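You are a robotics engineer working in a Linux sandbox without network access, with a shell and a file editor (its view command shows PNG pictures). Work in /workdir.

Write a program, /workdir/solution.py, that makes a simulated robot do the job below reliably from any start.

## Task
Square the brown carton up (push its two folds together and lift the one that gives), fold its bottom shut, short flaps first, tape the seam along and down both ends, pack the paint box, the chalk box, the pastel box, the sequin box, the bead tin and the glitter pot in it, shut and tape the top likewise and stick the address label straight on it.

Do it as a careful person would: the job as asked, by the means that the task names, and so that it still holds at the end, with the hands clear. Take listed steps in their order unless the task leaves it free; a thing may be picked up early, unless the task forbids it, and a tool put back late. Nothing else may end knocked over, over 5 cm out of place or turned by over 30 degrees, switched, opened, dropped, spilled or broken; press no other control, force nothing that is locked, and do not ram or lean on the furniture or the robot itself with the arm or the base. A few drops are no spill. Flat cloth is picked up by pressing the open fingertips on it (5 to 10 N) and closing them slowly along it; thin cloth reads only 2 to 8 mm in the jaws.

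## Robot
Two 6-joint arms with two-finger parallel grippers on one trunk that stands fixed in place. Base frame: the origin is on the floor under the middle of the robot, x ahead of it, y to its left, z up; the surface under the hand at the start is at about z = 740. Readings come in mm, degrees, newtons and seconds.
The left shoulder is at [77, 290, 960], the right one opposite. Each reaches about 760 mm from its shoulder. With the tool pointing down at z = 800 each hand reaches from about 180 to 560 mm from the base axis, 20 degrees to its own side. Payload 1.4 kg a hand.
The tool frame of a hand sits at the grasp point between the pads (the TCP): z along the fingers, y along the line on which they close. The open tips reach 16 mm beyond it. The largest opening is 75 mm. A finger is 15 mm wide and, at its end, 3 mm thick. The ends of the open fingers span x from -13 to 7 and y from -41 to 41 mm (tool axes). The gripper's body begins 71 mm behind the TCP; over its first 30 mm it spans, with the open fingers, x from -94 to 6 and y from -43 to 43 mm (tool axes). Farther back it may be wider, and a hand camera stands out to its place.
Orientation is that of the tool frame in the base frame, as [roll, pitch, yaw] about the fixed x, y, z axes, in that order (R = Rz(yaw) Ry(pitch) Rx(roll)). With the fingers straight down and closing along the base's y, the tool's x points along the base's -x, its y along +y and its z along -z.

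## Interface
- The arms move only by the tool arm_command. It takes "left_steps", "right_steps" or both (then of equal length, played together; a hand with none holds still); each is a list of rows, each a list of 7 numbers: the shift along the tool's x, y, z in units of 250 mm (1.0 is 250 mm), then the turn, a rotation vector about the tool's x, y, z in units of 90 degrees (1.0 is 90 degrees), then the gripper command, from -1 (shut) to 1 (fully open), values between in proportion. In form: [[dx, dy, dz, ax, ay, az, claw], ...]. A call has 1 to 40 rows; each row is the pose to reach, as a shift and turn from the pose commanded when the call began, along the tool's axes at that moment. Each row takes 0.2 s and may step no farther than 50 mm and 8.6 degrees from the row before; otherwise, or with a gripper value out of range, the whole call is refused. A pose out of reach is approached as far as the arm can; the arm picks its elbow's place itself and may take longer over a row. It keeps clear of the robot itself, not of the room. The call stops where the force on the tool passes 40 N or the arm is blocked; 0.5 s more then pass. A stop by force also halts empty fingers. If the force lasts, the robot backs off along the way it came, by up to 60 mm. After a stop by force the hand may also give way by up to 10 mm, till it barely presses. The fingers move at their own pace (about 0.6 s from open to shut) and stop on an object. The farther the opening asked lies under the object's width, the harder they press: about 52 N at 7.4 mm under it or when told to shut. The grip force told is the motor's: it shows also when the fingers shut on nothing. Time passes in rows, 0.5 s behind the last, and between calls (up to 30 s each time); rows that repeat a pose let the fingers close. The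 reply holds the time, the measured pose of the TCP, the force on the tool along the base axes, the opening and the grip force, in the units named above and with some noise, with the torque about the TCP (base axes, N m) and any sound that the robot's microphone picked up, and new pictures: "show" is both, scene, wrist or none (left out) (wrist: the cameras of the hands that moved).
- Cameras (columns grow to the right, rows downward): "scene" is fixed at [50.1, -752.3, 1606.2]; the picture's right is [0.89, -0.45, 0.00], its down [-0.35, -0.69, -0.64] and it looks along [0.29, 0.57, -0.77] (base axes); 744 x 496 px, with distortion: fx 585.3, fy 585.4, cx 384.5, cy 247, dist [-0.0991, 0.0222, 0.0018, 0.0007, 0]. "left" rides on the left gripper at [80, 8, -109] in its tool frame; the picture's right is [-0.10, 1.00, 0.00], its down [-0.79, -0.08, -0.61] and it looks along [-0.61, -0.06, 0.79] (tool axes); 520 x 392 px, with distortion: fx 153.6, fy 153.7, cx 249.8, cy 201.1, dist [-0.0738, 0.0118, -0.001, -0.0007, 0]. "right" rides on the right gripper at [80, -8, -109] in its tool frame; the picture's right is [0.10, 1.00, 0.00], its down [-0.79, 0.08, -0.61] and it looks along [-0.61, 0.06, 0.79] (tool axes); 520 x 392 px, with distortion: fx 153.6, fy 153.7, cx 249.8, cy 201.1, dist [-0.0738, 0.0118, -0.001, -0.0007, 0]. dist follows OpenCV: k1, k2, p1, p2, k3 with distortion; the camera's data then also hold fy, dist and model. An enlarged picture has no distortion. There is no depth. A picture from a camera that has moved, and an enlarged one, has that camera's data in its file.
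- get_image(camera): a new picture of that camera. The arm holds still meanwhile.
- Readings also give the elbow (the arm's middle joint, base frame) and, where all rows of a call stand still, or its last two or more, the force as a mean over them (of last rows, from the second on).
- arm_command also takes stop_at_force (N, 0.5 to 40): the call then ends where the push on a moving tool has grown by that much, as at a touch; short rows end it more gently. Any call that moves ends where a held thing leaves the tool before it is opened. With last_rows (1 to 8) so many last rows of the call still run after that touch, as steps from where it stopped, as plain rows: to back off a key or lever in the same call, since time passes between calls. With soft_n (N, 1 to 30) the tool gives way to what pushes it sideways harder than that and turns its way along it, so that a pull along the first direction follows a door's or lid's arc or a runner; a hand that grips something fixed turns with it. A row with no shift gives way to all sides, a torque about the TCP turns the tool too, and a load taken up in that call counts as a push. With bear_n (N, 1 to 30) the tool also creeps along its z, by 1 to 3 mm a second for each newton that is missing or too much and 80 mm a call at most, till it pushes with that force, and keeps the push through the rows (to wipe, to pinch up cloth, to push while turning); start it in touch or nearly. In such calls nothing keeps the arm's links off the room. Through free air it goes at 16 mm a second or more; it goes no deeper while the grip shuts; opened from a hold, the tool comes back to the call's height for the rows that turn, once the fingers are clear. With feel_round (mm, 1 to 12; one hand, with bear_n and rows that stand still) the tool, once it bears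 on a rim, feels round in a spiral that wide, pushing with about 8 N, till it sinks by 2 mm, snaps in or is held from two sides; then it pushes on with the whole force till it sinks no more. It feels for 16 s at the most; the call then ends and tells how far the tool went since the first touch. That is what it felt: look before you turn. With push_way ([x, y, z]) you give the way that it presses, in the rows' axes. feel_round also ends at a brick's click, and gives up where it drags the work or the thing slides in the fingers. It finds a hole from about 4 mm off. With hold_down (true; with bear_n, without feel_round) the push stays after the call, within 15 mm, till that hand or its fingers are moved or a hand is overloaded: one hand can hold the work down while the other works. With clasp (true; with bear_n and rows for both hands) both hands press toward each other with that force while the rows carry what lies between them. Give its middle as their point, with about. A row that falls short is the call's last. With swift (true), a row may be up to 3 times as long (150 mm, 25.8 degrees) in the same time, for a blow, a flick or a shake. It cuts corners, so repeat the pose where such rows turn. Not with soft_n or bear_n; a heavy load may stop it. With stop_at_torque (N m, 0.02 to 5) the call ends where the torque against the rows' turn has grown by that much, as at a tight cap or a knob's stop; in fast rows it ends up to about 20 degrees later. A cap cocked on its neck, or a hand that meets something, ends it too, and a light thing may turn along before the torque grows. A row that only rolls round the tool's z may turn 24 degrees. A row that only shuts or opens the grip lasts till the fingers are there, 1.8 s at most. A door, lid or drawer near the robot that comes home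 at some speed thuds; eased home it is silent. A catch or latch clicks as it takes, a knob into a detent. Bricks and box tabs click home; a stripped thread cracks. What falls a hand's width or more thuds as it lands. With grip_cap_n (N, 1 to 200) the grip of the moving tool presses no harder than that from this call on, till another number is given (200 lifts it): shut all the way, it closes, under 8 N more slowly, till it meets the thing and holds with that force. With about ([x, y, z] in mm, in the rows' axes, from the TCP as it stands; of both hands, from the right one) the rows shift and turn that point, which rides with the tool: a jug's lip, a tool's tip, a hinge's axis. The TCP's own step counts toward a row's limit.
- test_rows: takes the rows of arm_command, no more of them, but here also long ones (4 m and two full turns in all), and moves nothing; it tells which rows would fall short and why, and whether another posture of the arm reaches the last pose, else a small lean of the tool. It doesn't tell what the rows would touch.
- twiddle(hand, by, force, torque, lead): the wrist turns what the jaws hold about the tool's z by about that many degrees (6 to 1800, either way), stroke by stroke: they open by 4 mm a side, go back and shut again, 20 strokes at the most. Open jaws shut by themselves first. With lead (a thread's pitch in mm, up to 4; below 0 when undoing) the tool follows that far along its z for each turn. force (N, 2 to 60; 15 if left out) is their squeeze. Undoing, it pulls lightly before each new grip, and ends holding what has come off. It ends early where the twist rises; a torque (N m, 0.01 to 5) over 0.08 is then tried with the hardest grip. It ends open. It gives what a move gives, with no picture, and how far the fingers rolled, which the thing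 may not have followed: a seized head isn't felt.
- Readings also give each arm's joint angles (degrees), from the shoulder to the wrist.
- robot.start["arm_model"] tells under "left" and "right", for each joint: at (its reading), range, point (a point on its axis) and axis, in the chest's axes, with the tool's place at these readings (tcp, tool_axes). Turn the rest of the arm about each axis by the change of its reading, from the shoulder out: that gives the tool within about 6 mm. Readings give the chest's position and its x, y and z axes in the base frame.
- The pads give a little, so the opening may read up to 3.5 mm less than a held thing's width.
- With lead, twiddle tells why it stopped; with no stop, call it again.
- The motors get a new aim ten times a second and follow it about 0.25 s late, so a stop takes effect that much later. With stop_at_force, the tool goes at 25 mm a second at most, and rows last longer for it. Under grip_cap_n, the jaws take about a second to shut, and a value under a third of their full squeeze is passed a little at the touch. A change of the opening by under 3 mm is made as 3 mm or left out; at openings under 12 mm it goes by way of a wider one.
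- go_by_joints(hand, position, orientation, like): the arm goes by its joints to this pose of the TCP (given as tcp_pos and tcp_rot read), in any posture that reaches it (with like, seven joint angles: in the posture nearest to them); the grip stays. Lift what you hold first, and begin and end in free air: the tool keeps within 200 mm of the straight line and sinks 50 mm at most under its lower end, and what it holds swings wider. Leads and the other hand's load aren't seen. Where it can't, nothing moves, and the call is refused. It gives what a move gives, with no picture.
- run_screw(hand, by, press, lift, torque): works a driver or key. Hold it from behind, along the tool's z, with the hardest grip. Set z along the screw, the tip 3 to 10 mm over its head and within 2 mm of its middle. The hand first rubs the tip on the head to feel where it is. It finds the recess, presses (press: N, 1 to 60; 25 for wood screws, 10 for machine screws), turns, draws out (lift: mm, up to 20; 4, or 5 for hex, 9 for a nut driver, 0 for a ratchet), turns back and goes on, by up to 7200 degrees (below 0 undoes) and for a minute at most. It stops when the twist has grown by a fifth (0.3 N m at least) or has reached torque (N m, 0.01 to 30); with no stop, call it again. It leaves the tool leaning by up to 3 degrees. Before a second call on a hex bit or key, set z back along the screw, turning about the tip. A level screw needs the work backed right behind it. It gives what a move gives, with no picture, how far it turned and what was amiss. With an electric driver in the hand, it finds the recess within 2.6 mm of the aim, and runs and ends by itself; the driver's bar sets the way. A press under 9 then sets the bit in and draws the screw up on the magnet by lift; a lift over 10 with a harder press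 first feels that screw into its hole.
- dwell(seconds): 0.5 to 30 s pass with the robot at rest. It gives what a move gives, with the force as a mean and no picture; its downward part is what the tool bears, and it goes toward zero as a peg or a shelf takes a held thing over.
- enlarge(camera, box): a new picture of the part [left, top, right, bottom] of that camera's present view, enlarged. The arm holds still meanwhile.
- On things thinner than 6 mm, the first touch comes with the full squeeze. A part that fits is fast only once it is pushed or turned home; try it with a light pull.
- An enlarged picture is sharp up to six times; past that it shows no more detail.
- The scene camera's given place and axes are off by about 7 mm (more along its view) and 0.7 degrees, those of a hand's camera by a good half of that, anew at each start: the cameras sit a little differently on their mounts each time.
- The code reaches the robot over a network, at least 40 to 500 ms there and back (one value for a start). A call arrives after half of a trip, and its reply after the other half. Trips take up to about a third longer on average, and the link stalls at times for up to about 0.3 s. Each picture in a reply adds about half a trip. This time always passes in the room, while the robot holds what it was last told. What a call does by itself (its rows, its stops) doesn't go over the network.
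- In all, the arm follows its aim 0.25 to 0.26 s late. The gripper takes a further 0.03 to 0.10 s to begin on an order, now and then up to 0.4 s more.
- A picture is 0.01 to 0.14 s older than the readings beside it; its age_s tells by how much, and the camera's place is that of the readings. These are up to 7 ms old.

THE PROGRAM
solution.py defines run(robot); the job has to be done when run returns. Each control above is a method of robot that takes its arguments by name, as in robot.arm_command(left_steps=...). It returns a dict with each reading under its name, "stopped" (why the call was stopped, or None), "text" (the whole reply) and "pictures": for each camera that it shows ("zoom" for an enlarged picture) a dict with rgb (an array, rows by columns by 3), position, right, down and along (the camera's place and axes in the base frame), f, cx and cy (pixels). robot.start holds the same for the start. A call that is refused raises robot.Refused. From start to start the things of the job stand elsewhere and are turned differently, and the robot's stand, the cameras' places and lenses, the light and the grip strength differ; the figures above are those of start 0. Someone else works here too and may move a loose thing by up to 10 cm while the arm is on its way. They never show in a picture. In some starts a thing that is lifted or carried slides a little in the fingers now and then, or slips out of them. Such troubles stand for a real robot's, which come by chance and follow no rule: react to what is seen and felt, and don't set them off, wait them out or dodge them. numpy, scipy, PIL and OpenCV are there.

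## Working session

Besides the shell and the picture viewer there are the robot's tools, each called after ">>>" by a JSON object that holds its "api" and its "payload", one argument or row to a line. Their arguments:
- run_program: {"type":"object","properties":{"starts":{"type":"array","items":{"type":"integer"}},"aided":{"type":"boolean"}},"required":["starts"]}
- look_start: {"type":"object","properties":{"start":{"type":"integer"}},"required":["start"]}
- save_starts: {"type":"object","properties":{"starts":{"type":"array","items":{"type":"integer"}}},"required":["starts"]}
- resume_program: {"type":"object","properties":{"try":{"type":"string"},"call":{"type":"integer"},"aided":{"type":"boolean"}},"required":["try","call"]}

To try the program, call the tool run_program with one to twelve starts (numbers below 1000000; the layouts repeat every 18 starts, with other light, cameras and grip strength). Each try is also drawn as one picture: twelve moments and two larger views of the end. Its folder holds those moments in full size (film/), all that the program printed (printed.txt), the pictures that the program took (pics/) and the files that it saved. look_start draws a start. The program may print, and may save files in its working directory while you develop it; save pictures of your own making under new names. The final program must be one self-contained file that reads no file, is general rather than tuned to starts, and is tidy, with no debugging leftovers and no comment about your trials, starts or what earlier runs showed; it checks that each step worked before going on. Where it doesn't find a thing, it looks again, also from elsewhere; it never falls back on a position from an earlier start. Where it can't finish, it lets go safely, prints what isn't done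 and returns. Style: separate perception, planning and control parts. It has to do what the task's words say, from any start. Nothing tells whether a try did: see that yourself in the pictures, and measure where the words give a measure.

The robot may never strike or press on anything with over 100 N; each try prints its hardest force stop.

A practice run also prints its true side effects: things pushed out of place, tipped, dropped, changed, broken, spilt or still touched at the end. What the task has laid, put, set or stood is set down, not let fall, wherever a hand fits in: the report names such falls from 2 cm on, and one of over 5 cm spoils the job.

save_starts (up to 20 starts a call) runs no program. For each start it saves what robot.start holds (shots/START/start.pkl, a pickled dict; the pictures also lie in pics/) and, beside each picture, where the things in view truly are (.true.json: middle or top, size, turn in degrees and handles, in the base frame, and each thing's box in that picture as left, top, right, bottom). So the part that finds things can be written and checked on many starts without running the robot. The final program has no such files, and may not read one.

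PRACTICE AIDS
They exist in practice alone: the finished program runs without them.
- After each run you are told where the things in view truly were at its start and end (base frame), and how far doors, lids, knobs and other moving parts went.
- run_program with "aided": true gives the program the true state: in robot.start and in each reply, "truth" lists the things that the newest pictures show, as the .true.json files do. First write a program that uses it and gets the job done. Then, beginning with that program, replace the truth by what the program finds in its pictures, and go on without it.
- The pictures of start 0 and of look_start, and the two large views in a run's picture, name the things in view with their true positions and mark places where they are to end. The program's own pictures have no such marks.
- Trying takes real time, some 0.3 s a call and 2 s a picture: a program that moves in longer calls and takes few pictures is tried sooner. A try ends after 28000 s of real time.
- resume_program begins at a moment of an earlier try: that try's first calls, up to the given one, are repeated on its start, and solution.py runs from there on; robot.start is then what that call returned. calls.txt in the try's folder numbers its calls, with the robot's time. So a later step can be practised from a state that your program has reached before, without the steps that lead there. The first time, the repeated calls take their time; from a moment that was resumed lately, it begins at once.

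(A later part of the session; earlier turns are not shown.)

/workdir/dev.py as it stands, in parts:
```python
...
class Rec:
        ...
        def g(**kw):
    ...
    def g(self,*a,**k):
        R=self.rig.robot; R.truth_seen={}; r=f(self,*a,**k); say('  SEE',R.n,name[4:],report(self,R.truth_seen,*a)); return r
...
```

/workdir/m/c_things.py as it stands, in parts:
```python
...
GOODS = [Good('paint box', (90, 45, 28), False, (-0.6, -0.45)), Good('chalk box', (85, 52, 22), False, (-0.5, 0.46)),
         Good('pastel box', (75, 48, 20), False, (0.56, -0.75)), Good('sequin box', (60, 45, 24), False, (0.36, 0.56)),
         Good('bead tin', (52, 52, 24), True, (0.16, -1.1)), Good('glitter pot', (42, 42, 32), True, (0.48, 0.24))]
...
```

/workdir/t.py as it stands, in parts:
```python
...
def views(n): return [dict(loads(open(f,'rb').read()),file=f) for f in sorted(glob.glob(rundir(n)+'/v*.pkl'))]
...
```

```bash
cd /workdir; cat m/g_job.py; cat dev.py
```

```text
# ======================================================================================================= the job
def block(low, high):
    return Box.spanning(pose(), low, high)


def grid(xs, ys, zs):
    return np.array(list(itertools.product(xs, ys, zs)), float)


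def spread_out(points, factor):
    return points.mean(0) + (points - points.mean(0)) * factor


def outline(boxes):
    return np.concatenate(corners_of(boxes))


class Hands:
    """Free-air moves and looks: planning and control put together."""

    def __init__(self, robot):
        self.rig = Rig(robot)
        self.arms = self.rig.arms
        self.planner = Planner(self.arms)
        self.obstacles = self.planner.obstacles

    def move(self, paths, **options):
        stopped = self.rig.move(paths, **options)
        if stopped:
            raise Trouble(f'a move was stopped: {stopped}')

    def go(self, hand, poses, opening=None, **gauge_options):
        """Takes the hand through free air to a pose, or to the first of several. An idle arm that is in their way is parked."""
        arm, second, poses = self.arms[hand], self.arms[OTHER[hand]], np.reshape(poses, (-1, 4, 4))
        if arm.adrift:
            self.rig.anchor(hand)
        goal, widest = poses[0], max(arm.opening, opening or 0)
        gauge = self.planner.gauge(hand, widest, **gauge_options)
        way = None if second.idle and gauge.from_other(inverse(hand, poses)[0]).min() < 0 else self.planner.route(hand, goal, gauge)
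        if way is None and second.idle:
            self.park(second.hand)
            way = self.planner.route(hand, goal, self.planner.gauge(hand, widest, **gauge_options))
        if way is None:
            raise Trouble(f'no free way for the {hand} arm')
        self.move({hand: way}, hold=1, opening=opening)
        self.rig.anchor(hand)

    def park(self, hand):
        way = self.planner.route(hand, tip_at(vec(290, 390 * SIDE[hand], 1060), tool_axes((15 * SIDE[hand], 70, 0))))
        if way is not None:
            self.move({hand: way})

    def check_grip(self, hand, width):
        if abs(self.arms[hand].opening - width + 1) > 4.5:
            raise Trouble(f'the {hand} hand does not hold what it should')

    def lift(self, hand, load, height):
        """Lifts what the fingers have gripped."""
        arm = self.arms[hand]
        arm.load, arm.taken_at = load, arm.goal
        self.move({hand: raised(arm.goal, vec(15, height))}, step=9, hold=1)

    def set_down(self, hand, tool, opening):
        """Lowers what the hand holds till the tool is at this pose, and opens the fingers."""
        self.move({hand: raised(tool, 12)}, step=10)
        self.arms[hand].load = NO_LOAD
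        self.move({hand: raised(tool, -2)}, step=4, hold=2)
        self.rig.grip(hand, opening)

    def let_go(self):
        """Takes both hands off whatever they touch; what they still carry goes back to where it was taken."""
        for hand, arm in self.arms.items():
            if arm.opening < arm.load.width - 8:
                arm.load = NO_LOAD
            if not arm.load.weight and arm.opening > arm.asked_opening + 1.5:
                self.rig.grip(hand, arm.opening + 14)
            self.rig.move({hand: self.planner.way_out(hand)}, step=12, hold=1)
        for hand, arm in self.arms.items():
            if arm.load.weight:
                self.go(hand, raised(arm.taken_at, vec(70, 0)))
                self.set_down(hand, arm.taken_at, arm.opening + 20)
                self.move({hand: raised(arm.taken_at, 70)}, step=12)
            self.rig.grip(hand, 0)

    def view(self, hand, points, sight, **search_options):
        self.go(hand, self.planner.viewpoint(hand, points, sight, **search_options))
        return self.rig.look(hand, points)

    def view_from_above(self, hand, points, distance, attempt=0):
        """Each further attempt looks from another side."""
        facing = heading(points.mean(0) - vec(100, 330 * SIDE[hand], 0))
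        turn, pitch, farther = ((0, 58, 1), (-30, 72, 1.15), (30, 48, 1.15), (0, 82, 1.3))[attempt % 4]
        return self.view(hand, points, (facing + turn * SIDE[hand], pitch, distance * farther, 0))

    def follow(self, targets, tolerance, **options):
        """Moves the hands through their targets, (pose, force) each, while they keep up; tells how many they reached."""
        trackers, rows = [Tracker(self.arms[hand]) for hand in targets], list(zip(*targets.values()))
        for reached, row in enumerate(rows):
            self.move({t.arm.hand: t.path(*target) for t, target in zip(trackers, row)}, **options)
            if max([tracker.learn() for tracker in trackers]) > tolerance:
                return reached
        return len(rows)


class Bench(Hands):
    """Keeps track of where the things are. Each see_ method looks, again and from elsewhere if need be."""
    ATTEMPTS = 4

    def __init__(self, robot):
        super().__init__(robot)
        self.sheet = self.tube = self.carton = self.gun = self.label = None
        self.goods = {}

    def look_for_sheet(self, hand, guess):
        """A view of the whole sheet from this hand, and the sheet's frame in it. `guess` is a frame, or None."""
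        region = np.vstack([grid((520, 700), (-420, -100, 300), (TABLE,)), grid((660, 840), (-420, -100, 300), (1000,))])
        for pitch in (30, 36, 24, 45, 30):
            points = region if guess is None else spread_out(sheet_corners(guess), 1.3)
            sight = (0.6 * heading(points.mean(0) - shoulder(hand)), pitch, 560 if guess is None else 480, 0)
            view = self.view(hand, points, sight, spread=(12, 6, 40, 15))
            plane, share = find_sheet(view)
            if share > 0.88 and guess is not None:
                return view, plane
            guess = plane if share > 0.65 else None
        raise Trouble('the instruction sheet was not found')

    def calibrate(self):
        """Measures the arms' errors by looking at the instruction sheet from many postures."""
        self.obstacles['unknown'] = [block((140, -900, TABLE), (1200, 900, 850))]
        self.obstacles['sheet'] = [block((490, -900, TABLE), (1200, 900, 1030))]
        sightings, target, plane = [], None, None
        for hand in ('right', 'left'):
            self.park(OTHER[hand])
            self.rig.grip(hand, 0)
            view, plane = self.look_for_sheet(hand, plane)
            self.obstacles['sheet'] = sheet_boxes(shifted(plane, -50 * EX))
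            target = target or SheetPrint(view, plane)
            facing, own = heading(place_of(plane) - shoulder(hand)), [target.sighting(view, plane)]
            for turn, pitch, distance, roll in ((-25, 25, 330, 75), (20, 55, 330, 80), (0, 60, 300, 0), (-20, 55, 330, -80),
                                                (25, 20, 330, -70), (0, 12, 330, 20)):
                view = self.view(hand, sheet_corners(plane), (facing + turn, pitch, distance, roll), spread=(12, 8, 40, 20))
                own.append(target.sighting(view, plane))
            own = [sighting for sighting in own if sighting]
            if len(own) < 4:
                raise Trouble(f'the {hand} camera saw too little of the instruction sheet')
            self.rig.lenses[hand].white = paper_white(own)
            sightings += own
        calibration, self.sheet, error = calibrate(sightings, plane)
        if error > 1.0:
            raise Trouble('the pictures of the instruction sheet do not agree')
        self.rig.recalibrate(calibration)
        self.obstacles['sheet'] = sheet_boxes(self.sheet)

    def hiders(self, *names):
        return corners_of([box for name in names for box in self.obstacles.get(name, [])])

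    def see(self, what, hands, points, distance, find, least=0.55):
        """`find` gets views of these points; gives what it finds once the pictures agree with that."""
        for attempt in range(self.ATTEMPTS):
            area = spread_out(points, 1 + 0.4 * attempt)
            found = find([self.view_from_above(hand, area, distance, attempt) for hand in hands])
            if found.agreement >= least and found.shown >= 0.6:
                return found.value
        raise Trouble(f'{what} was not found')

    def see_tube(self):
        points = grid((150, 600), (-400, 260), (TABLE,)) if self.tube is None else spread_out(outline(self.tube.boxes()), 1.25)
        self.set_tube(self.see('the carton', HANDS, points, 430, lambda views: find_tube(views, self.tube, self.hiders('gun'))))

    def set_tube(self, tube):
        self.tube, self.obstacles['carton'] = tube, tube.boxes()

    def see_carton(self, hands=HANDS, low=None):
        """The hand named by `low` adds a low view along the seam, in which the long flaps stand out."""
        points = spread_out(outline(self.carton._replace(flaps=np.minimum(self.carton.flaps, 40)).boxes()), 1.3)
        views = [self.view(low, points, (yaw_of(self.carton.frame) - 90 * SIDE[low], 22, 360, 0))] if low else []
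        self.set_carton(self.see('the carton', hands, points, 420, lambda more: find_carton(views + more, self.carton, self.hiders('gun'))))

    def set_carton(self, carton):
        self.carton, self.obstacles['carton'] = carton, carton.boxes()

    def see_gun(self):
        if self.gun is None:
            self.set_gun(self.see('the tape gun', ['right'], grid((200, 650), (-600, -230), (TABLE,)), 430, find_gun, 0.3))
        points = spread_out(outline(gun_boxes(self.gun)), 1.3)
        self.set_gun(self.see('the tape gun', ['right'], points, 320, lambda views: find_gun(views, self.gun, self.hiders('carton'))))

    def set_gun(self, gun):
        self.gun, self.obstacles['gun'] = gun, gun_boxes(gun)

    def see_label(self):
        hiders = [sheet_corners(self.sheet)]
        if self.label is None:
            points = grid((530, 820), (-600, -220), (TABLE + 40,))
            self.label = self.see('the label', ['right'], points, 400, lambda views: find_label(views, None, hiders))
        points = spread_out(feeder_box(self.label).corners(), 1.8)
        self.label = self.see('the label', ['right'], points, 270, lambda views: find_label(views, self.label, hiders))
        self.obstacles['feeder'] = [feeder_box(self.label)]

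    def search_goods(self, goods):
        """Finds these goods roughly, anywhere on the table's left."""
        views, area = [], grid((190, 470, 750), (80, 300, 540), (TABLE,))
        for attempt in range(self.ATTEMPTS):
            views.append(self.view_from_above('left', area, 440, attempt))
            found = {good: find_good(views, good, hiders=self.hiders('carton') + [sheet_corners(self.sheet)]) for good in goods if attempt}
            for good in [good for good in found if found[good].agreement >= 0.25 and found[good].shown > 0.35]:
                self.set_good(good, found[good].value)
                goods = [other for other in goods if other != good]
            if not goods:
                return
        raise Trouble(f'the {goods[0].name} was not found')

    def see_good(self, good):
        for attempt in range(self.ATTEMPTS):
            guess = self.goods[good]
            view = self.view_from_above('left', drum(guess, 110, 0, 30), 260, attempt)
            found = find_good([view], good, guess, 110, self.hiders('carton'))
            if found.agreement >= 0.33 and found.shown > 0.85:
                return self.set_good(good, found.value)
            self.search_goods([good])
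        raise Trouble(f'the {good.name} was not seen well')

    def set_good(self, good, frame):
        self.goods[good], self.obstacles[good.name] = frame, [good.box(frame)]

    def survey(self):
        self.see_tube()
        self.see_gun()
        self.see_label()
        self.search_goods(GOODS)
        self.obstacles['unknown'] = [block((0, 560, TABLE), (1200, 1200, 800)), block((0, -1200, TABLE), (1200, -640, 800))]




# ---------------------------------------------------------------- development only
import pickle, io, traceback, base64, zlib, time, os
np.set_printoptions(precision=1, suppress=True, linewidth=170)
_logf = open('dev.txt', 'w')
def say(*a): print(*a, file=_logf, flush=True)
RESUME = None; UNTIL = None; VERBOSE = False; KEEP = True
class _P(pickle.Pickler):
    def persistent_id(self, o):
        if isinstance(o, Rec): return '#robot'
        if isinstance(o, type) and globals().get(o.__name__) is o and o.__module__ == Trouble.__module__: return o.__name__
def dumps(o):
    b = io.BytesIO(); _P(b).dump(o); return b.getvalue()
def loads(b, robot=None):
    u = pickle.Unpickler(io.BytesIO(b))
    class U(pickle.Unpickler):
        def persistent_load(self, n): return robot if n == '#robot' else globals()[n]
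    return U(io.BytesIO(b)).load()
class Rec:
    def __init__(self, robot):
        self.robot, self.start, self.Refused = robot, robot.start, robot.Refused
        self.n = RESUME[0] if RESUME else 0; self.truth = {}; self.truth_seen = {}; self.fresh = {}; self.log = []; self.states = {}; self.t = 0; self.views = 0; self.tag = ''
        self.note(robot.start)
    def note(self, r):
        self.t = r.get('t', self.t)
        if r.get('pictures'):
            self.fresh = {k['name']: k for k in r.get('truth') or []}; self.truth.update(self.fresh); self.truth_seen.update(self.fresh)
    def __getattr__(self, name):
        f = getattr(self.robot, name)
        def g(**kw):
            try: r = f(**kw)
            except self.Refused as e: say('  REFUSED', name, e); raise
            self.n += 1; self.note(r)
            if name not in ('enlarge', 'get_image'):
                extra = [l for l in r['text'].split('\n') if not l.startswith(('stops so far', 't:', 'left_', 'right_', 'chest', 'left joints', 'right joints', 'truth'))]
                if extra and not extra[0].startswith('heard: rip'): say('  !', self.n, name, ' | '.join(extra)[:260])
            self.log.append((self.n, name, kw, {k: v for k, v in r.items() if k not in ('pictures', 'truth')}))
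            return r
        return g
_look, _move = Rig.look, Rig.move
def look(self, hand, points):
    v = _look(self, hand, points); R = self.robot; R.views += 1
    if KEEP: open('v%03d.pkl' % R.n, 'wb').write(dumps(dict(view=v, truth=R.fresh, tag=R.tag, calibration=self.calibration.values, t=R.t)))
    return v
def move(self, paths, **kw):
    s = _move(self, paths, **kw)
    if VERBOSE:
        for h in paths:
            a = self.arms[h]
            say('  mv', self.robot.n, h[0], a.tip.round(), 'err', (a.tip - apply(a.goal, FINGERTIP)).round(), '%.0fd' % gap(a.tool, a.goal)[1], 'F', a.force.round(), 'w', a.wrench[:3].round(), 'o', a.opening)
    return s
Rig.look, Rig.move = look, move
def tcarton(t):
    ab=lambda n:''.join(w[0] for w in n.split()[2:4]); o=''
    a,b=t.get('brown carton left wall'),t.get('brown carton right wall'); k=t.get('brown carton')
    if k: o+='front %s yaw %s tilt %s '%(k['centre'],k['yaw'],k.get('tilt'))
    if a and b: a,b=vec(*a['centre']),vec(*b['centre']); o+='mid %s yaw %.1f '%((a+b)/2,heading(a-b)-90)
    return o+' '.join('%s:%.0f'%(ab(n),k['now']) for n,k in sorted(t.items()) if 'carton' in n and 'now' in k and 'back wall' not in n and 'right wall' not in n)
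def peek(job,cams=('scene',)):
    t={}
    for c in cams: t.update({k['name']:k for k in job.rig.robot.get_image(camera=c).get('truth') or []})
    say('   PEEK',job.rig.robot.n,tcarton(t)); return t
def snap(job,at,size=400,cam='scene'):
    R=job.rig.robot; p=R.start['pictures'].get('scene') or R.get_image(camera='scene')['pictures']['scene']; l=apply(inv(camera_pose(p)),at); u=l[:2]/l[2]*p['f']+(p['cx'],p['cy']); h=size/2*p['f']/l[2]*vec(1.5,1); u=np.clip(u,h,(744,496)-h)
    cv2.imwrite('snap%04d.png'%R.n,R.enlarge(camera='scene',box=[int(v) for v in(*(u-h),*(u+h))])['pictures']['zoom']['rgb'][:,:,::-1])
def _wrap(name,report):
    f=getattr(Bench,name)
    def g(self,*a,**k):
        R=self.rig.robot; R.truth_seen={}; r=f(self,*a,**k); say('  SEE',R.n,name[4:],report(self,R.truth_seen,*a)); return r
    setattr(Bench,name,g)
def _d(frame,k,turn=0): return str(np.r_[place_of(frame)[:2]-k['centre'][:2],wrap(yaw_of(frame)-k['yaw']-turn,180)]) if k else '-'
_wrap('see_tube',lambda j,t:'%s %.0f | %s'%(flat_place(j.tube.frame),j.tube.shear,tcarton(t)))
_wrap('see_carton',lambda j,t,*a:'%s %s | %s'%(flat_place(j.carton.frame),j.carton.flaps.round(),tcarton(t)))
_wrap('see_gun',lambda j,t:'%s err %s'%(flat_place(j.gun),_d(j.gun@pose((-141.5,50.5,0)),t.get('red tape gun'))))
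_wrap('see_label',lambda j,t:'%s err %s'%(flat_place(j.label),_d(j.label,t.get('address label'),90)))
_wrap('see_good',lambda j,t,g:'%s %s err %s'%(g.name,flat_place(j.goods[g]),_d(j.goods[g],t.get(g.name))))
_locate=locate; SCORES=[]
def locate(*a,**k):
    f=_locate(*a,**k)
    if VERBOSE or f.agreement<0.6: say('     fit',f.value.round(),'%.2f %.2f'%f[1:])
    return f
class FRESH: pass
FRESH = FRESH(); FRESH.packed = []; FRESH.label_laid = False
def checkpoint(job, name, index):
    R = job.rig.robot; R.states[name] = (R.n, dumps((job, index, R.truth))); pickle.dump(R.states, open('states.pkl', 'wb'))
def run(robot):
    robot = Rec(robot); first = k = 0; t0 = time.time()
    if RESUME: job, first, robot.truth = loads(zlib.decompress(base64.b64decode(RESUME[1])), robot)
    else: job = Job(robot)
    for _a in job.arms.values(): vars(_a).setdefault('taken_at', None)
    for _k, _v in vars(Job.__new__(Job) if 0 else FRESH).items(): vars(job).setdefault(_k, _v)
    try:
        steps = job.steps()
        for k in range(first, len(steps)):
            checkpoint(job, str(k), k); robot.tag = str(k)
            if UNTIL is not None and k >= UNTIL: break
            say('== %d %s  call %d t %.0f real %.0f' % (k, steps[k][0], robot.n, robot.t, time.time() - t0))
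            if not job.attempt(*steps[k]): checkpoint(job, 'e', k); return
        else: checkpoint(job, str(len(steps)), len(steps))
        if 'experiment' in globals(): experiment(job); checkpoint(job, 'x', k)
    except Exception: say(traceback.format_exc()); print('EXC', traceback.format_exc()[-300:]); checkpoint(job, 'e', k)
    finally:
        say('== end call %d t %.0f real %.0f views %d' % (robot.n, robot.t, time.time() - t0, robot.views)); pickle.dump(robot.log, open('log.pkl', 'wb'))
def folds(job):
    t={}
    for c in ('right','left'): t.update({k['name']:k for k in job.rig.robot.get_image(camera=c).get('truth') or []})
    o=[]
    for h,n in (('right','brown carton right wall'),('left','brown carton left wall')):
        k=t.get(n)
        if k: p=vec(*k['pivot']); p=2*vec(*k['centre'])-p if h=='right' else p; o.append('%s %s s=%.1f'%(h[0],apply(inv(job.arms[h].tool),p).round(),k['now']))
    say('    FOLDS',*o)
```

```bash
cd /workdir; sed -n 1,260p m/h_job.py
```

```text
SHORT_YAW, PACKING_YAW = -5.0, -27.0  # how the carton stands for its short bottom flaps, and for packing and its short top flaps
CREASE_SETS = 20.0  # seconds for which a fold is held
FLIP_OFFSET = 38.0  # how far from the middle of its walls the carton is held to be turned over


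class Job(Bench):
    def __init__(self, robot):
        super().__init__(robot)
        self.station = self.gun_home = self.grip = None
        self.packed, self.label_laid = [], False

    def steps(self):
        def closing(end):
            return [(f'fold the short {end} flaps', self.fold_short_flaps), (f'fold the long {end} flaps', self.fold_long_flaps),
                    (f'tape the {end}', self.tape)]

        return ([('calibrate', self.calibrate), ('find the things', self.survey), ('square the carton up', self.square_up),
                 ('stand it bottom up', self.stand_up)] + closing('bottom') + [('turn the carton over', self.turn_over)]
                + [(f'pack the {good.name}', lambda good=good: self.pack(good)) for good in GOODS]
                + closing('top') + [('put the tape gun back', self.return_gun), ('stick the label on', self.stick_label)])

    def attempt(self, name, step):
        """Does a step; after a trouble it lets go and begins the step anew, with fresh looks. Tells whether it got done."""
        for _ in range(4):
            try:
                step()
                return True
            except (Trouble, self.rig.robot.Refused) as trouble:
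                print(f'Trying to {name}: {trouble}')
                say('  TROUBLE', self.rig.robot.n, trouble, traceback.format_exc().count('File'), [f.name + ':%d' % f.lineno for f in traceback.extract_tb(trouble.__traceback__)])
                self.let_go()
        return False

    # ------------------------------------------------------------------------------------------------ squaring up
    def square_up(self):
        for attempt in range(6):
            self.see_tube()
            if 84 <= self.tube.shear <= 100:
                return
            flat = self.tube.shear < 15
            shears = np.r_[np.linspace(58 if flat else min(self.tube.shear, 90) - 6, STOP_UNTIL, 6), 114, 124, 132, 137 + attempt]
            stop, push = plan_stop(self.planner, self.tube, 48), plan_shear(self.planner, self.tube, shears)
            if flat:
                drift = self.break_open(min(20 + 4 * attempt, 32))
                stop, push = shifted(stop, drift), shifted(push, drift)
                self.move({'left': Path.through(stop[1], -2 * EZ), 'right': push[2]}, step=6, turn=3)
            else:
                self.go('left', stop[0], 0)
                self.go('right', push[0], 0)
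                self.move({'left': Path.through(stop[1], -2 * EZ), 'right': push[1]}, step=10, hold=1)
            self.push_over(stop[2], push[2:], 20 + 10 * attempt)
        raise Trouble('the carton does not stay square')

    def break_open(self, force):
        """Pushes the two folds together until the right one gives, and lifts that. Tells how far off the folds were seen."""
        right, across = self.arms['right'], self.tube.frame[:3, 1]
        stop, lift = plan_stop(self.planner, self.tube, 30), plan_lift(self.planner, self.tube)
        self.go('left', stop[0], 0)
        self.go('right', lift[0], 0)
        self.move({'left': raised(stop[1], 12), 'right': raised(lift[1], 12)}, step=12)
        self.move({'left': Path.through(stop[1], -5 * EZ), 'right': Path.through(lift[1], -4 * EZ)}, step=5, hold=2)
        lift = raised(lift, right.tip[2] - TABLE + 2)
        self.move({'left': Path.through(stop[1], -20 * EZ - 2 * across), 'right': lift[1]}, step=5, hold=1)
        self.move({'right': Path.through(lift[2], 4 * across)}, step=4, hold=2)
        drift = across * (across @ place_of(right.tool - lift[2]))
        lift = shifted(lift, drift)
        self.move({'right': Path.through(lift[3], 6 * across)}, step=6, hold=1)
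        for tool, shear, push in zip(lift[3:], LIFT_SHEARS, (force, 14, 8, 4)):
            self.move({'left': Path.through(stop[1], -20 * EZ - max(push - 8, push / 2) * across),
                       'right': Path.through(tool, push * (across * cos(shear - 8) - EZ * sin(shear - 8)))}, step=6, turn=2, hold=2)
        return drift / 2

    def push_over(self, stop, push, rows):
        """Leans the tube well past square and holds it there for so many rows, since it springs back."""
        self.move({'right': push[:6]}, step=10)
        self.move({'left': stop}, step=15)
        self.set_tube(self.tube._replace(shear=STOP_UNTIL))
        self.park('left')
        self.move({'right': push[6:]}, step=6, hold=rows)
        self.move({'right': push[:3:-1]}, step=10)
        self.move({'right': shifted(push[4], rotate(self.tube.frame, (0, -70, 40)))}, step=12)
        self.set_tube(self.tube._replace(shear=90))

    # ------------------------------------------------------------------------------------------------ carrying the carton
    def carry(self, frames, rolls, half, body, spin, weight=0.7):
        """Takes the carton between the fingertips of both hands through these frames and rolls, and lets go of it."""
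        def carton_at(frames, rolls):
            return [Box.spanning(turned(frames, EY, rolls), *body)]

        plans = {hand: plan_clasp(self.planner, hand, frames, rolls, half, spin, carton_at) for hand in HANDS}
        for hand in HANDS:
            self.go(hand, plans[hand][0], 0)
        self.move({hand: plans[hand][1] for hand in HANDS}, step=15)
        squeeze = {hand: -SIDE[hand] * (6 + weight / 2) * frames[:, :3, 1] for hand in HANDS}
        self.move({hand: Path.through(plans[hand][2], squeeze[hand][0]) for hand in HANDS}, step=5, hold=2)
        gripped = abs(norm(self.arms['left'].tip - self.arms['right'].tip) - 2 * half) < 12
        if gripped:
            self.move({hand: Path.through(plans[hand][3:-3], squeeze[hand][1:-1] + EZ * weight / 2) for hand in HANDS}, step=10, turn=4)
            self.move({hand: Path.through(plans[hand][-3], squeeze[hand][-1]) for hand in HANDS}, step=5, hold=2)
        out = [-2, -1] if gripped else [1, 0]
        self.move({hand: plans[hand][out] for hand in HANDS}, step=8)
        return gripped

    def stand_up(self):
        self.station = plan_station(self.planner, self.sheet)
        for attempt in range(3):
            if attempt:
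                self.square_up()
            grasp = self.tube.frame @ pose(vec(0, -cos(self.tube.shear), sin(self.tube.shear)) * WIDTH / 2 + EZ * CARD / 2)
            goal = level_pose(*self.station, TABLE, SHORT_YAW)
            frames = np.concatenate([raised(grasp, vec(0, 25)), raised(goal, vec(*[175] * 7, ON_FLAPS + 8, ON_FLAPS - 3))])
            size = vec(ON_FLAPS, (LENGTH + CARD) / 2, (WIDTH + CARD) / 2)
            if self.carry(frames, np.r_[0, 0, np.linspace(0, 92, 7), 92, 92], size[1], (-size, size), -35):
                self.set_carton(Carton(goal, ON_FLAPS, np.zeros(4)))
                return self.see_carton()
        raise Trouble('the carton could not be taken by its ends')

    def turn_over(self):
        """Rolls the carton end over end, held by its long walls near the open end; its weight takes it the last of the way."""
        height = ON_FLAPS - FLIP_OFFSET
        size = vec((LENGTH + CARD) / 2, (WIDTH + CARD) / 2)
        for _ in range(3):
            self.see_carton()
            grasp = turned(self.carton.facing(45).frame, EZ, -90)
            goal = level_pose(*self.station, TABLE, -18)
            down = ON_BOTTOM + FLIP_OFFSET
            frames = np.concatenate([raised(grasp, height + vec(0, 25)), raised(goal, vec(*[185] * 11, down + 25, down - 3))])
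            rolls = -np.r_[0, 0, np.linspace(0, 150, 11), 150, 150]
            if self.carry(frames, rolls, size[1], ((*-size, -height), (*size, ON_BOTTOM + FLIP_OFFSET)), 15):
                self.set_carton(Carton(turned(goal, EZ, 90), ON_BOTTOM, np.zeros(4)))
                return self.turn_to(self.open_place())
        raise Trouble('the carton could not be taken by its sides')

    def open_place(self):
        """Where the carton belongs until its short flaps are folded."""
        if self.carton.middle == ON_FLAPS:
            return level_pose(*self.station, TABLE, SHORT_YAW)
        return level_pose(*packing_place(self.station, self.sheet), TABLE, PACKING_YAW)

    def turn_to(self, goal):
        """Slides the open carton to this frame, held by an upright long flap."""
        for _ in range(4):
            self.see_carton()
            self.set_carton(self.carton.facing(yaw_of(goal)))
            distance, angle = gap(self.carton.frame, goal)
            if distance < 16 and angle < 5:
                return
            hand, poses = plan_turn(self.planner, self.carton, goal)
            self.pinch_flap(hand, poses)
            self.move({hand: poses[2:-1]}, step=12, turn=3, hold=2)
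            self.set_carton(self.carton._replace(frame=goal))
            self.release_flap(hand)
        raise Trouble('the carton could not be turned')

    def pinch_flap(self, hand, poses):
        self.go(hand, poses, 44)
        self.move({hand: poses[1]}, step=12, hold=1)
        if self.rig.grip(hand, 0) < 1:
            self.rig.grip(hand, 44)
            raise Trouble('the fingers missed the flap')

    def release_flap(self, hand):
        self.move({hand: self.arms[hand].goal}, hold=1)
        self.rig.grip(hand, 44)
        self.move({hand: raised(self.arms[hand].goal, 60)}, step=15)
        self.rig.grip(hand, 0)

    def drag_to(self, goal):
        """Slides the closed carton to this frame, under the fingertips of both hands."""
        for _ in range(4):
            self.see_carton()
            self.set_carton(self.carton.facing(yaw_of(goal)))
            distance, angle = gap(self.carton.frame, goal)
            if distance < 20 and angle < 6:
                return
            plans = plan_drag(self.planner, self.carton, goal)
            for hand in HANDS:
                self.press(hand, plans[hand][0], 9)
            self.move({hand: Path.through(plans[hand][1:], -9 * EZ) for hand in HANDS}, step=8, hold=2)
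            self.move({hand: raised(plans[hand][-1], vec(3, 40)) for hand in HANDS}, step=8)
            self.set_carton(self.carton._replace(frame=goal))
        raise Trouble('the carton could not be slid into place')

    # ------------------------------------------------------------------------------------------------ folding
    def fold(self, sides, last, holder=None):
        """Each hand folds the flap of its side to this angle and stays there; gives the hands' ways back.

        Two hands push against each other. A single one may push against a `holder`, the hand that pinches the opposite flap.
        """
        angles = np.linspace(np.clip(self.carton.flaps[list(sides.values())].min() - 10, 0, 60), last, int(last / 11))
        plans = {hand: plan_fold(self.planner, hand, self.carton, k, angles) for hand, k in sides.items()}
        for hand, (poses, _) in plans.items():
            self.go(hand, poses[0], 0)
        self.move({hand: poses[1] for hand, (poses, _) in plans.items()}, step=12)
        targets = {hand: [*zip(poses[2:], forces[2:]), (poses[-1], forces[-1])] for hand, (poses, forces) in plans.items()}
        if holder:
            targets[holder] = [(self.arms[holder].goal, force * (-1, -1, 0) - 6 * EZ) for _, force in targets[OTHER[holder]]]
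        reached = self.follow(targets, 24, step=8)
        back = {hand: poses[:reached + 2][::-1] for hand, (poses, _) in plans.items()}
        if reached <= len(angles):
            self.move(back, step=14)
            raise Trouble('a flap does not give way')
        flaps = self.carton.flaps.copy()
        flaps[list(sides.values())] = last
        self.set_carton(self.carton._replace(flaps=flaps))
        return back

    def let_creases_set(self, back, sides):
        self.rig.wait(CREASE_SETS)
        self.move(back, step=14)
        self.set_carton(self.carton._replace(flaps=self.carton.flaps * [0.6 if k in sides else 1 for k in range(4)]))

    def fold_short_flaps(self):
        for _ in range(3):
            self.turn_to(self.open_place())
            self.let_creases_set(self.fold({'left': 0, 'right': 2}, 149), (0, 2))
            self.see_carton()
            if self.carton.flaps[[0, 2]].min() > 70:
                return
        raise Trouble('the short flaps do not stay down')

    def fold_long_flaps(self):
        self.obstacles['packed'] = []
        for _ in range(4):
            self.see_carton(low='left')
            if self.carton.flaps[[1, 3]].min() > 43:
                return
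            if self.carton.flaps[[1, 3]].max() < 25:
                self.turn_to(level_pose(*self.station, TABLE, taping_yaw(self.carton, self.station)))
            if abs(self.carton.flaps[1]) < 25:
                self.pinch_flap(*plan_turn(self.planner, self.carton, self.carton.frame, ['right'], [1]))
                back = self.fold({'left': 3}, 90, holder='right')
                self.move({'left': Path.through(back['left'][0], -20 * EZ)}, step=6, hold=1)
                self.release_flap('right')
                back.update(self.fold({'right': 1}, 90))
            else:
                back = self.fold({'left': 3, 'right': 1}, 90)
            self.let_creases_set(back, (1, 3))
        raise Trouble('the long flaps do not stay bent')

    # ------------------------------------------------------------------------------------------------ the tape gun
    def take_gun(self, nominal):
        """Grips the lying gun by its handle and lifts it."""
        for _ in range(3):
            self.grip = plan_gun_grasp(self.planner, self.gun, nominal)[0]
            grasp = self.gun @ gun_grip(self.grip)
            self.go('right', raised(grasp, vec(70, 0)), 52)
            found = find_gun([self.rig.look('right', outline(gun_boxes(self.gun)))], self.gun)
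            distance, angle = gap(found.value @ gun_grip(self.grip), grasp)
            if found.agreement > 0.4 and distance < 20 and angle < 8:
                self.set_gun(found.value)
                grasp = self.gun @ gun_grip(self.grip)
                self.move({'right': raised(grasp, vec(45, 0))}, step=10, hold=2)
                if abs(self.rig.grip('right', 0) - 21) < 4:
                    self.lift('right', gun_load(self.grip), 90)
                    self.obstacles['gun'] = []
                    return self.measure_grip()
                self.rig.grip('right', 52)
                self.move({'right': raised(grasp, 70)}, step=12)
            self.see_gun()
```

```bash
cd /workdir; sed -n 261,490p m/h_job.py; cat tmp/g5.py
```

```text
        raise Trouble('the tape gun could not be gripped')

    def measure_grip(self):
        """The handle may slide in the fingers: sees how it lies in them now, if the camera is on the roll's side."""
        arm = self.arms['right']
        if arm.opening < 15:
            raise Trouble('the tape gun has slipped out')
        if self.grip[3] == TAPING_GRIP[3]:
            view = self.rig.look('right', drum(arm.tool @ inv(gun_grip(self.grip)) @ HUB, 65, 0, 1))
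            found = find_grip(view, arm.tool, self.grip)
            say('   grip', self.grip, found)
            if found is not None:
                self.grip, arm.load = found, gun_load(found)

    def lay_gun(self, place):
        self.go('right', raised(place @ gun_grip(self.grip), vec(70, 0)))
        self.measure_grip()
        grasp = place @ gun_grip(self.grip)
        self.set_down('right', grasp, 52)
        self.move({'right': raised(grasp, 70)}, step=12)
        self.set_gun(place)
        self.rig.grip('right', 0)

    def fetch_gun(self):
        """Takes the gun with the camera on the roller's side, after turning it on the table if the wrist needs that."""
        self.see_gun()
        if self.gun_home is None:
            self.gun_home = self.gun
        for _ in range(3):
            if plan_gun_grasp(self.planner, self.gun, TAPING_GRIP)[1] >= -2:
                return self.take_gun(TAPING_GRIP)
            place = plan_gun_place(self.planner, self.gun, [block((*self.station - 165, TABLE), (*self.station + 165, 900))])
            self.take_gun(TURNING_GRIP)
            self.lay_gun(place)
            self.see_gun()
        raise Trouble('the tape gun lies out of reach')

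    def return_gun(self):
        for _ in range(3):
            self.see_gun()
            distance, angle = gap(self.gun @ pose(GUN_CENTRE), self.gun_home @ pose(GUN_CENTRE))
            if distance < 20 and angle < 10:
                return
            self.take_gun(TURNING_GRIP)
            self.lay_gun(self.gun_home)
        raise Trouble('the tape gun is not back in its place')

    # ------------------------------------------------------------------------------------------------ taping
    def hold_seam(self):
        """The left fingers press both long flaps flat."""
        self.fold_long_flaps()
        poses, openings, forces = plan_seam_hold(self.planner, self.carton, min(self.carton.flaps[[1, 3]].min() - 3, 75))
        self.go('left', poses, FULL_OPENING)
        self.move({'left': poses[1]}, step=10, hold=1)
        for tool, opening, force in zip(poses[2:], openings[2:], forces[2:]):
            self.move({'left': Path.through(tool, -force * EZ)}, step=6, hold=1, opening=opening)
        self.move({'left': Path.through(poses[-1], -22 * EZ)}, step=6, hold=2)
        self.set_carton(self.carton._replace(flaps=np.full(4, 90.0)))
        self.see_carton(['right'], low='right')
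        if self.carton.flaps[[1, 3]].min() < 76:
            raise Trouble('the long flaps do not go down')
        self.set_carton(self.carton._replace(flaps=np.full(4, 90.0)))

    def press(self, hand, tool, force):
        self.go(hand, raised(tool, 35), 0)
        self.move({hand: raised(tool, 6)}, step=10)
        self.move({hand: Path.through(tool, -force * EZ)}, step=5, hold=2)

    def lift_off(self, hand, height=35):
        self.move({hand: raised(self.arms[hand].goal, vec(3, height))}, step=8)

    def roll(self, tracker, stations, steady=True):
        """Takes the roller through stations: y, z, the handle's slope, and the push along y and z.

        Tape that is laid is heard to come off the roll; where it is not, the roller presses harder.
        """
        tracker.point, silent = place_of(inv(gun_grip(self.grip))), 0
        for y, z, slope, *push in stations:
            tool, self.rig.heard = taping_pose(self.carton, y, z, slope) @ gun_grip(self.grip), ''
            force = rotate(self.carton.frame, (0, *push)) * (1 + 0.15 * min(silent, 3))
            for _ in range(3):
                self.move({'right': tracker.path(tool, force, steady and any(push))}, step=8, turn=3, hold=1)
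                e = rotate(inv(self.carton.frame), apply(self.arms['right'].tool, tracker.point) - apply(self.arms['right'].goal, tracker.point))
                say('   roll', self.rig.robot.n, vec(y, z, slope).round(), 'off', e.round(), 'shift', rotate(inv(self.carton.frame), tracker.shift).round(), 'trim', rotate(inv(self.carton.frame), tracker.trim), self.rig.heard)
                if not steady or tracker.learn() < 5:
                    break
            if 'snap' in self.rig.heard and any(push):
                raise Trouble('the tape broke off too soon')
            silent = 0 if 'rip' in self.rig.heard else silent + 1

    def tape(self):
        self.hold_seam()
        self.fetch_gun()
        gun_place, wall = self.gun, (LENGTH + CARD) / 2 + ROLLER
        ys = vec(-55, 0, 40, 80, 120, wall, wall)
        gun_way = taping_pose(self.carton, ys, vec(*[ROLLER] * 5, -10, -DOWN_THE_ENDS), slope_at(ys)) @ gun_grip(self.grip)
        side = plan_press(self.planner, 'left', raised(self.carton.frame, self.carton.top), [(59, 87, 0)], (-140, 38, -20), gun_way)[0]
        self.go('right', taping_pose(self.carton, -wall - 22, 25, UPRIGHT) @ gun_grip(self.grip))
        self.measure_grip()
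        tracker = Tracker(self.arms['right'], gain=0.6)
        self.roll(tracker, [(-wall - 14, -DOWN_THE_ENDS - 5, UPRIGHT, 0, 0)])
        self.roll(tracker, [(-wall, z, UPRIGHT, 4.5, 0) for z in np.linspace(-DOWN_THE_ENDS - 5, -12, 4)])
        self.roll(tracker, [(-wall, -4, UPRIGHT, 3.8, 0), (-wall + 4, 7, UPRIGHT, 2, -3.5)], False)
        self.roll(tracker, [(y, ROLLER, UPRIGHT, 0, -5.5) for y in (-114, -95, -76)])
        self.lift_off('left')
        self.press('left', side, 22)
        for ys in (np.linspace(-55, 30, 5), np.linspace(50, 112, 4)):
            self.measure_grip()
            self.roll(tracker, [(y, ROLLER, slope_at(y), 0, -5.5) for y in ys])
        self.roll(tracker, [(wall - 12, ROLLER, LEANING, 0, -5), (wall - 4, 9, LEANING, -3.5, -3.5), (wall, -1, LEANING, -4.5, 0)], False)
        self.roll(tracker, [(wall, z, LEANING, -5, 0) for z in np.linspace(-10, -DOWN_THE_ENDS, 4)])
        self.roll(tracker, [(wall + 14, -DOWN_THE_ENDS, LEANING, 0, 0), (wall + 30, -20, 50, 0, 0), (wall + 40, 60, 70, 0, 0)], False)
        self.lift_off('left', 60)
        self.lay_gun(gun_place)
        self.see_carton(low='left')
        if self.carton.flaps[[1, 3]].min() < 76:
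            raise Trouble('the tape does not hold the flaps')

    # ------------------------------------------------------------------------------------------------ packing
    def pack(self, good):
        for _ in range(4):
            self.turn_to(self.open_place())
            self.obstacles['packed'] = [other.box(packed_pose(self.carton, other)) for other in self.packed]
            self.see_good(good)
            pick = plan_pick(self.planner, good, self.goods[good], packed_pose(self.carton, good, 9))
            say('   pick', pick.margin, pick.width, pick.here[:3, 2] * 57)
            if pick.margin < -7:
                self.bring_nearer(good)
            elif self.take(good, pick):
                self.put(pick, plan_way_in(self.planner, pick, self.carton))
                return self.packed.append(good)
        raise Trouble(f'the {good.name} could not be packed')

    def bring_nearer(self, good):
        pick = plan_pick(self.planner, good, self.goods[good], plan_staging(self.planner, good), True)
        say('   stage', pick.margin, pick.width, pick.here[:3, 2] * 57)
        if pick.margin < -6:
            raise Trouble(f'the {good.name} lies out of reach')
        if self.take(good, pick):
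            self.put(pick, raised(pick.there, vec(60, 30)))
            self.set_good(good, pick.there @ inv(pick.grip))

    def take(self, good, pick):
        """Grips and lifts the good, if a last look shows it in its place; tells whether it did."""
        frame = self.goods[good]
        self.go('left', raised(pick.here, vec(70, 0)), min(pick.width + 20, FULL_OPENING))
        found = find_good([self.rig.look('left', drum(frame, 70, 0, 30))], good, frame, 12)
        shift = place_of(found.value - frame)
        say('   last look', shift, '%.2f %.2f' % found[1:], _d(found.value, self.rig.robot.fresh.get(good.name)))
        if found.agreement < 0.25 or norm(shift) > 14:
            return False
        self.move({'left': raised(shifted(pick.here, shift), vec(35, 0))}, step=10, hold=2)
        self.rig.grip('left', 0)
        self.check_grip('left', pick.width)
        self.lift('left', good_load(good, pick), 70)
        self.obstacles[good.name] = []
        return True

    def put(self, pick, way):
        """Takes the good down this way, sets it down and comes back up."""
        self.go('left', np.concatenate([way, [pick.there]]))
        self.check_grip('left', pick.width)
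        self.move({'left': way[1:]}, step=12, turn=3, hold=1)
        self.set_down('left', pick.there, pick.width + 7)
        self.move({'left': way[::-1]}, step=12, turn=4)
        self.rig.grip('left', 0)

    # ------------------------------------------------------------------------------------------------ the label
    def stick_label(self):
        if not self.label_laid:
            self.see_label()
            self.drag_to(labelling_place(self.station, self.label))
            self.lay_label(self.take_label())
        self.see_carton()
        place = label_place(self.carton)
        found = find_label_over_carton([self.view_from_above('left', spread_out(label_corners(place), 1.6), 260)], place, 0)
        say('   label', flat_place(inv(place) @ found.value), found[1:], self.rig.robot.fresh.get('address label'))
        if found.agreement < 0.4:
            raise Trouble('the label is not on the carton')
        for tool in plan_press(self.planner, 'left', found.value, vec((38, 0, -38), 0, 0), (-120, 50, 0)):
            self.press('left', tool, 8)
            self.lift_off('left')

    def take_label(self):
        """Pinches the label's free end and peels it off the feeder; tells the hand's roll."""
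        self.see_label()
        roll, poses = plan_label_pinch(self.planner, self.label, label_place(self.carton))
        self.go('right', poses, 30)
        self.move({'right': poses[1]}, step=8, hold=2)
        self.rig.grip('right', 0)
        self.lift('right', label_load(roll), 70)
        return roll

    def lay_label(self, roll):
        """Lays the label down far end first. The left hand holds that end while the right one lets go."""
        right, place = self.arms['right'], label_place(self.carton)
        held = inv(label_tool(pose(), LABEL_PINCH, 0, 0, roll))
        self.go('right', label_tool(place, *LAYING.T, roll))
        view = self.view_from_above('left', spread_out(label_corners(right.tool @ held), 1.6), 280)
        found = find_label_over_carton([view], right.tool @ held, 15)
        say('   held', flat_place(inv(right.tool @ held) @ found.value), found[1:], self.rig.robot.fresh.get('address label'))
        if found.agreement < 0.4:
            raise Trouble('the label is not in the fingers')
        aimed = place @ inv(found.value) @ right.tool @ held
        way = label_tool(aimed, *LAYING.T, roll)
        press = plan_press(self.planner, 'left', place, [(35, 0, 0)], (-120, 45, 0), way[-1:])[0]
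        self.go('left', raised(press, 90), 0)
        self.move({'right': way[:2]}, step=8, hold=3)
        self.move({'right': way[2:]}, step=4, turn=3, hold=2)
        self.press('left', press, 8)
        self.label_laid, right.load = True, NO_LOAD
        self.rig.grip('right', 12)
        self.move({'right': label_tool(aimed, vec(-95, -110), vec(22, 70), 24, roll)}, step=6)
        self.lift_off('left')
        self.rig.grip('right', 0)


def run(robot):
    job = Job(robot)
    steps = job.steps()
    for index, (name, step) in enumerate(steps):
        if not job.attempt(name, step):
            print('Not done: ' + '; '.join(name for name, _ in steps[index:]))
            break
    else:
        print('The carton is packed, taped and labelled.')
    for hand in HANDS:
        job.attempt('take the hands clear', lambda: job.park(hand))
from t import *
L=pickle.load(open('tmp/layouts.pkl','rb'))
for r in ((49,5),(49,4)):
    V=[v['view'] for v in views(r) if v['tag']=='1' and v['view'].hand=='left'][1:]
    for n in (2,3):
      for g in GOODS:
        t0=time.time(); f=find_good(V[:n],g); k=L[r[1]][g.name]
        print(r,n,g.name,(place_of(f.value)[:2]-k['centre'][:2]).round(),'%.2f %.2f'%f[1:],'%.1fs'%(time.time()-t0))
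```

```bash
cd /workdir; cat m/c_things.py; cat t.py | head -60
```

```text
# ========================================================================================= the things of the job
TABLE = 740.0
LENGTH, WIDTH, WALL, FLAP, CARD = 240.0, 170.0, 101.0, 85.0, 3.5  # the carton, between its creases
SHEET_WIDTH, SHEET_HEIGHT, SHEET_LEAN, SHEET_FOOT = 420.0, 297.0, 30.0, TABLE + 1


def sheet_plane(x, y, yaw, lean=SHEET_LEAN, z=SHEET_FOOT):
    """The instruction sheet's frame: from the middle of its foot, x to the right, y up the sheet, z out of it."""
    return pose(vec(x, y, z), rot(EZ, yaw) @ rot(EY, lean) @ aim(-EX, -EY))


def sheet_corners(plane):
    return apply_each(plane, vec((-0.5, 0.5, 0.5, -0.5), (0, 0, 1, 1), 0) * (SHEET_WIDTH, SHEET_HEIGHT, 0))


def sheet_boxes(plane):
    """The sheet with its prop, and the room's wall behind it."""
    wall = place_of(plane)[0] + 190
    return [Box.spanning(plane, (-SHEET_WIDTH / 2, 0, -120), (SHEET_WIDTH / 2, SHEET_HEIGHT, 2)),
            Box.spanning(pose(), (wall, -1500, 0), (wall + 500, 1500, 2000))]


# ---------------------------------------------------------------------------------------------------- the carton
LONG_HINGE, SHORT_HINGE = 51.5, 47.5  # from the walls' middle to the creases of the long and the short flaps
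ON_FLAPS, ON_BOTTOM = LONG_HINGE + FLAP, LONG_HINGE + CARD / 2  # height of the walls' middle over the table


class Tube(namedtuple('Tube', 'frame shear')):
    """The carton lying on a long wall, flat (shear 0) to square (90). The frame is under that wall's middle, x along the tube."""

    def short_wall(self, side):
        """From its lower fold the wall runs along -y."""
        return self.frame @ pose(vec(0, side * LENGTH / 2, CARD / 2 + CARD * cos(self.shear) * (side > 0)), rot(EX, -self.shear))

    def boxes(self):
        long, short = vec(LONG_HINGE + FLAP, LENGTH / 2, CARD / 2), vec(SHORT_HINGE + FLAP, WIDTH / 2, CARD / 2)
        left, right = (self.short_wall(side) @ pose(-WIDTH / 2 * EY) for side in (1, -1))
        roof = pose(apply(left, -WIDTH / 2 * EY), self.frame[..., :3, :3]) @ pose(-LENGTH / 2 * EY)
        return [Box(raised(self.frame, CARD / 2), long), Box(roof, long), Box(left, short), Box(right, short)]


class Carton(namedtuple('Carton', 'frame middle flaps')):
    """The carton standing. The frame is on the table, y along the seam; `middle` is the height of the walls' middle.

    Sides are numbered 0 to 3: +y (short), -x (long), -y (short), +x (long). `flaps` are the upper flaps' angles, 0 upright.
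    """

    @property
    def top(self):
        return self.middle + LONG_HINGE + CARD / 2

    def side(self, k):
        """The frame at the middle of a side's upper crease: y outward, z up."""
        out, up = (WIDTH / 2, LONG_HINGE) if k % 2 else (LENGTH / 2, SHORT_HINGE)
        return turned(self.frame, EZ, 90 * k) @ pose((0, out, self.middle + up))

    def flap(self, k, angle=None):
        """The frame at a flap's crease: y out of its outer face, z toward its edge."""
        return turned(self.side(k), EX, self.flaps[..., k] if angle is None else angle)

    def flap_box(self, k, angle=None):
        half = (LENGTH if k % 2 else WIDTH - 8) / 2 - 1
        return Box.spanning(self.flap(k, angle), (-half, -CARD / 2, 0), (half, CARD / 2, FLAP))

    def wall_boxes(self):
        halves = [(LENGTH if k % 2 else WIDTH) / 2 + CARD / 2 for k in range(4)]
        walls = [Box.spanning(self.side(k), (-h, -CARD / 2, -self.middle - (LONG_HINGE if k % 2 else SHORT_HINGE)), (h, CARD / 2, 0))
                 for k, h in enumerate(halves)]
        return walls + [Box.spanning(self.frame, (-WIDTH / 2, -LENGTH / 2, 0), (WIDTH / 2, LENGTH / 2, 2 * CARD))] * (self.middle < ON_FLAPS)

    def boxes(self):
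        return self.wall_boxes() + [self.flap_box(k) for k in range(4)]

    def facing(self, yaw):
        """The same carton, described by whichever of its two frames is nearer to this yaw."""
        if abs(wrap(yaw_of(self.frame) - yaw)) <= 90:
            return self
        return Carton(turned(self.frame, EZ, 180), self.middle, np.roll(self.flaps, 2))


# ------------------------------------------------------------------------------- the goods, the gun and the label
def drum(frame, radius, low, high):
    """Corners of a cylinder about a frame's z."""
    angles = np.arange(0, 360, 15)[:, None]
    return apply_each(frame, vec(radius * cos(angles), radius * sin(angles), vec(low, high)).reshape(-1, 3))


class Good(namedtuple('Good', 'name size round tint')):
    """One of the things to be packed. Its frame is under its middle, x along its length."""

    def box(self, frame):
        return Box(raised(frame, self.size[2] / 2), vec(*self.size) / 2)

    def solid(self, frame):
        return drum(frame, self.size[1] / 2, 0, self.size[2]) if self.round else self.box(frame).corners()


GOODS = [Good('paint box', (90, 45, 28), False, (-0.6, -0.45)), Good('chalk box', (85, 52, 22), False, (-0.5, 0.46)),
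         Good('pastel box', (75, 48, 20), False, (0.56, -0.75)), Good('sequin box', (60, 45, 24), False, (0.36, 0.56)),
         Good('bead tin', (52, 52, 24), True, (0.16, -1.1)), Good('glitter pot', (42, 42, 32), True, (0.48, 0.24))]

# The gun's frame is at the roller's middle: x from the handle to the roller, y toward the roll, z along the roller.
GUN_LYING, ROLLER, TAPE_WIDTH = 29.0, 12.0, 50.0  # the frame's height when it lies; the roller's radius
ROLL, ROLL_RADIUS, HUB, HUB_RADIUS = pose((-107, 60, 0)), 53.5, pose((-107, 60, 26)), 35.0
HANDLE = ((-294, 22, -15), (-169, 43, 15))
GUN_CENTRE, GUN_WEIGHT = vec(-110, 42, -4), 3.7
GUN_BALLS = np.array([(0, 0, z, 13) for z in (-17, 0, 17)] + [(-30, 20, z, 17) for z in (-15, 12)]
                     + [(-107 + 30 * cos(a), 60 + 30 * sin(a), 0, 32) for a in range(0, 360, 45)]
                     + [(x, 32.5, 0, 18) for x in range(-280, -170, 25)], float)


def gun_grip(p):
    """The tool in the gun's frame, from its place along and across the handle, its lean to the roller and its turn."""
    p = np.asarray(p, float)
    return pose(vec(p[..., 0], 32.5, p[..., 1]), leaning(vec(p[..., 2], 0, p[..., 3])))


def gun_boxes(frame):
    return [Box.spanning(frame, *span) for span in (HANDLE, ((-160, 22, -29), (-53, 95, 27)), ((-143, 5, -29), (-70, 112, 27)),
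                                                    ((-60, -12, -29), (12, 40, 27)))]


# The label's frame is at its middle, x along its length and away from the end that stands out over the feeder.
LABEL_LENGTH, LABEL_WIDTH, FEEDER_HEIGHT = 114.0, 76.0, 75.0


def label_corners(frame):
    return apply_each(frame, vec((-1, 1, 1, -1), (-1, -1, 1, 1), 0) * (LABEL_LENGTH / 2, LABEL_WIDTH / 2, 0))


def label_thirds(frame, droops):
    """The corners of a label that is held by its first third, while the others droop by these angles."""
    third, hinge = LABEL_LENGTH / 3, frame @ pose(-LABEL_LENGTH / 2 * EX)
    hinges = itertools.accumulate(np.moveaxis(droops, -1, 0), lambda last, droop: turned(last @ pose(third * EX), EY, droop), initial=hinge)
    return [apply_each(hinge, vec((0, 1, 1, 0), (-1, -1, 1, 1), 0) * (third, LABEL_WIDTH / 2, 0)) for hinge in hinges]


def feeder_box(label):
    return Box.spanning(label, (-27, -60, -FEEDER_HEIGHT), (91, 60, -1))


# dev helpers on top of the real modules
import glob, json, pickle, sys, os, time
for _f in sorted(glob.glob('/workdir/m/[a-z]_*.py')): exec(compile(open(_f).read(),_f,'exec'))
np.set_printoptions(precision=1,suppress=True,linewidth=170)
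def save(n,rgb): cv2.imwrite(n,rgb[:,:,::-1] if rgb.ndim==3 else rgb)
def sheet_(ims,cols=4,scale=1.0,out='/workdir/tmp/a.png'):
    ims=[cv2.resize(i if i.ndim==3 else np.dstack([i]*3),None,fx=scale,fy=scale,interpolation=cv2.INTER_AREA) for i in ims]
    H=max(i.shape[0] for i in ims); W=max(i.shape[1] for i in ims); rows=-(-len(ims)//cols); o=np.zeros((rows*H,cols*W,3),np.uint8)
    for k,i in enumerate(ims): o[k//cols*H:k//cols*H+i.shape[0],k%cols*W:k%cols*W+i.shape[1]]=i
    save(out,o)
def text(im,s,y=14):
    im=np.ascontiguousarray(im); cv2.putText(im,str(s),(3,y),0,0.5,(0,0,0),3); cv2.putText(im,str(s),(3,y),0,0.5,(255,255,0),1); return im
def rundir(n=None): return sorted(glob.glob('/workdir/runs/*'))[-1] if n is None else glob.glob('/workdir/runs/%03d_start%s'%(n if isinstance(n,tuple) else (n,'*')))[0]
import io
def loads(b):
    class U(pickle.Unpickler):
        def persistent_load(self,n): return None if n=='#robot' else globals()[n]
    return U(io.BytesIO(b)).load()
def views(n): return [dict(loads(open(f,'rb').read()),file=f) for f in sorted(glob.glob(rundir(n)+'/v*.pkl'))]
def state(n,k): return loads(pickle.load(open(rundir(n)+'/states.pkl','rb'))[str(k)][1])
def draw(v,solids,im=None,col=(0,255,255)):
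    im=np.ascontiguousarray(v.rgb.copy() if im is None else im)
    for c in solids: cv2.polylines(im,[cv2.convexHull(v.fixed_point(np.reshape(c,(-1,3)),1))],True,col,1,cv2.LINE_AA,4)
    return im
def grey(e): return np.dstack([np.clip(e*127+128,0,255).astype(np.uint8)]*3)
```

```bash
cd /workdir; ./py - <<'E'
from t import *
V=[v for v in views(64) if v['view'].hand=='left']
print(len(V),[(v['tag'],v['view'].rgb.shape) for v in V][:3])
ims=[]
for v in V:
    if any(g.name in v['truth'] for g in GOODS): ims.append(cv2.resize(v['view'].rgb,(390,294)))
ims=ims[:20]
while len(ims)%5: ims.append(ims[0]*0)
cv2.imwrite('tmp/a.png',np.vstack([np.hstack(ims[i:i+5]) for i in range(0,len(ims),5)])[:,:,::-1])
E
```

```text
41 [('8', (392, 520, 3)), ('8', (392, 520, 3)), ('8', (392, 520, 3))]
```

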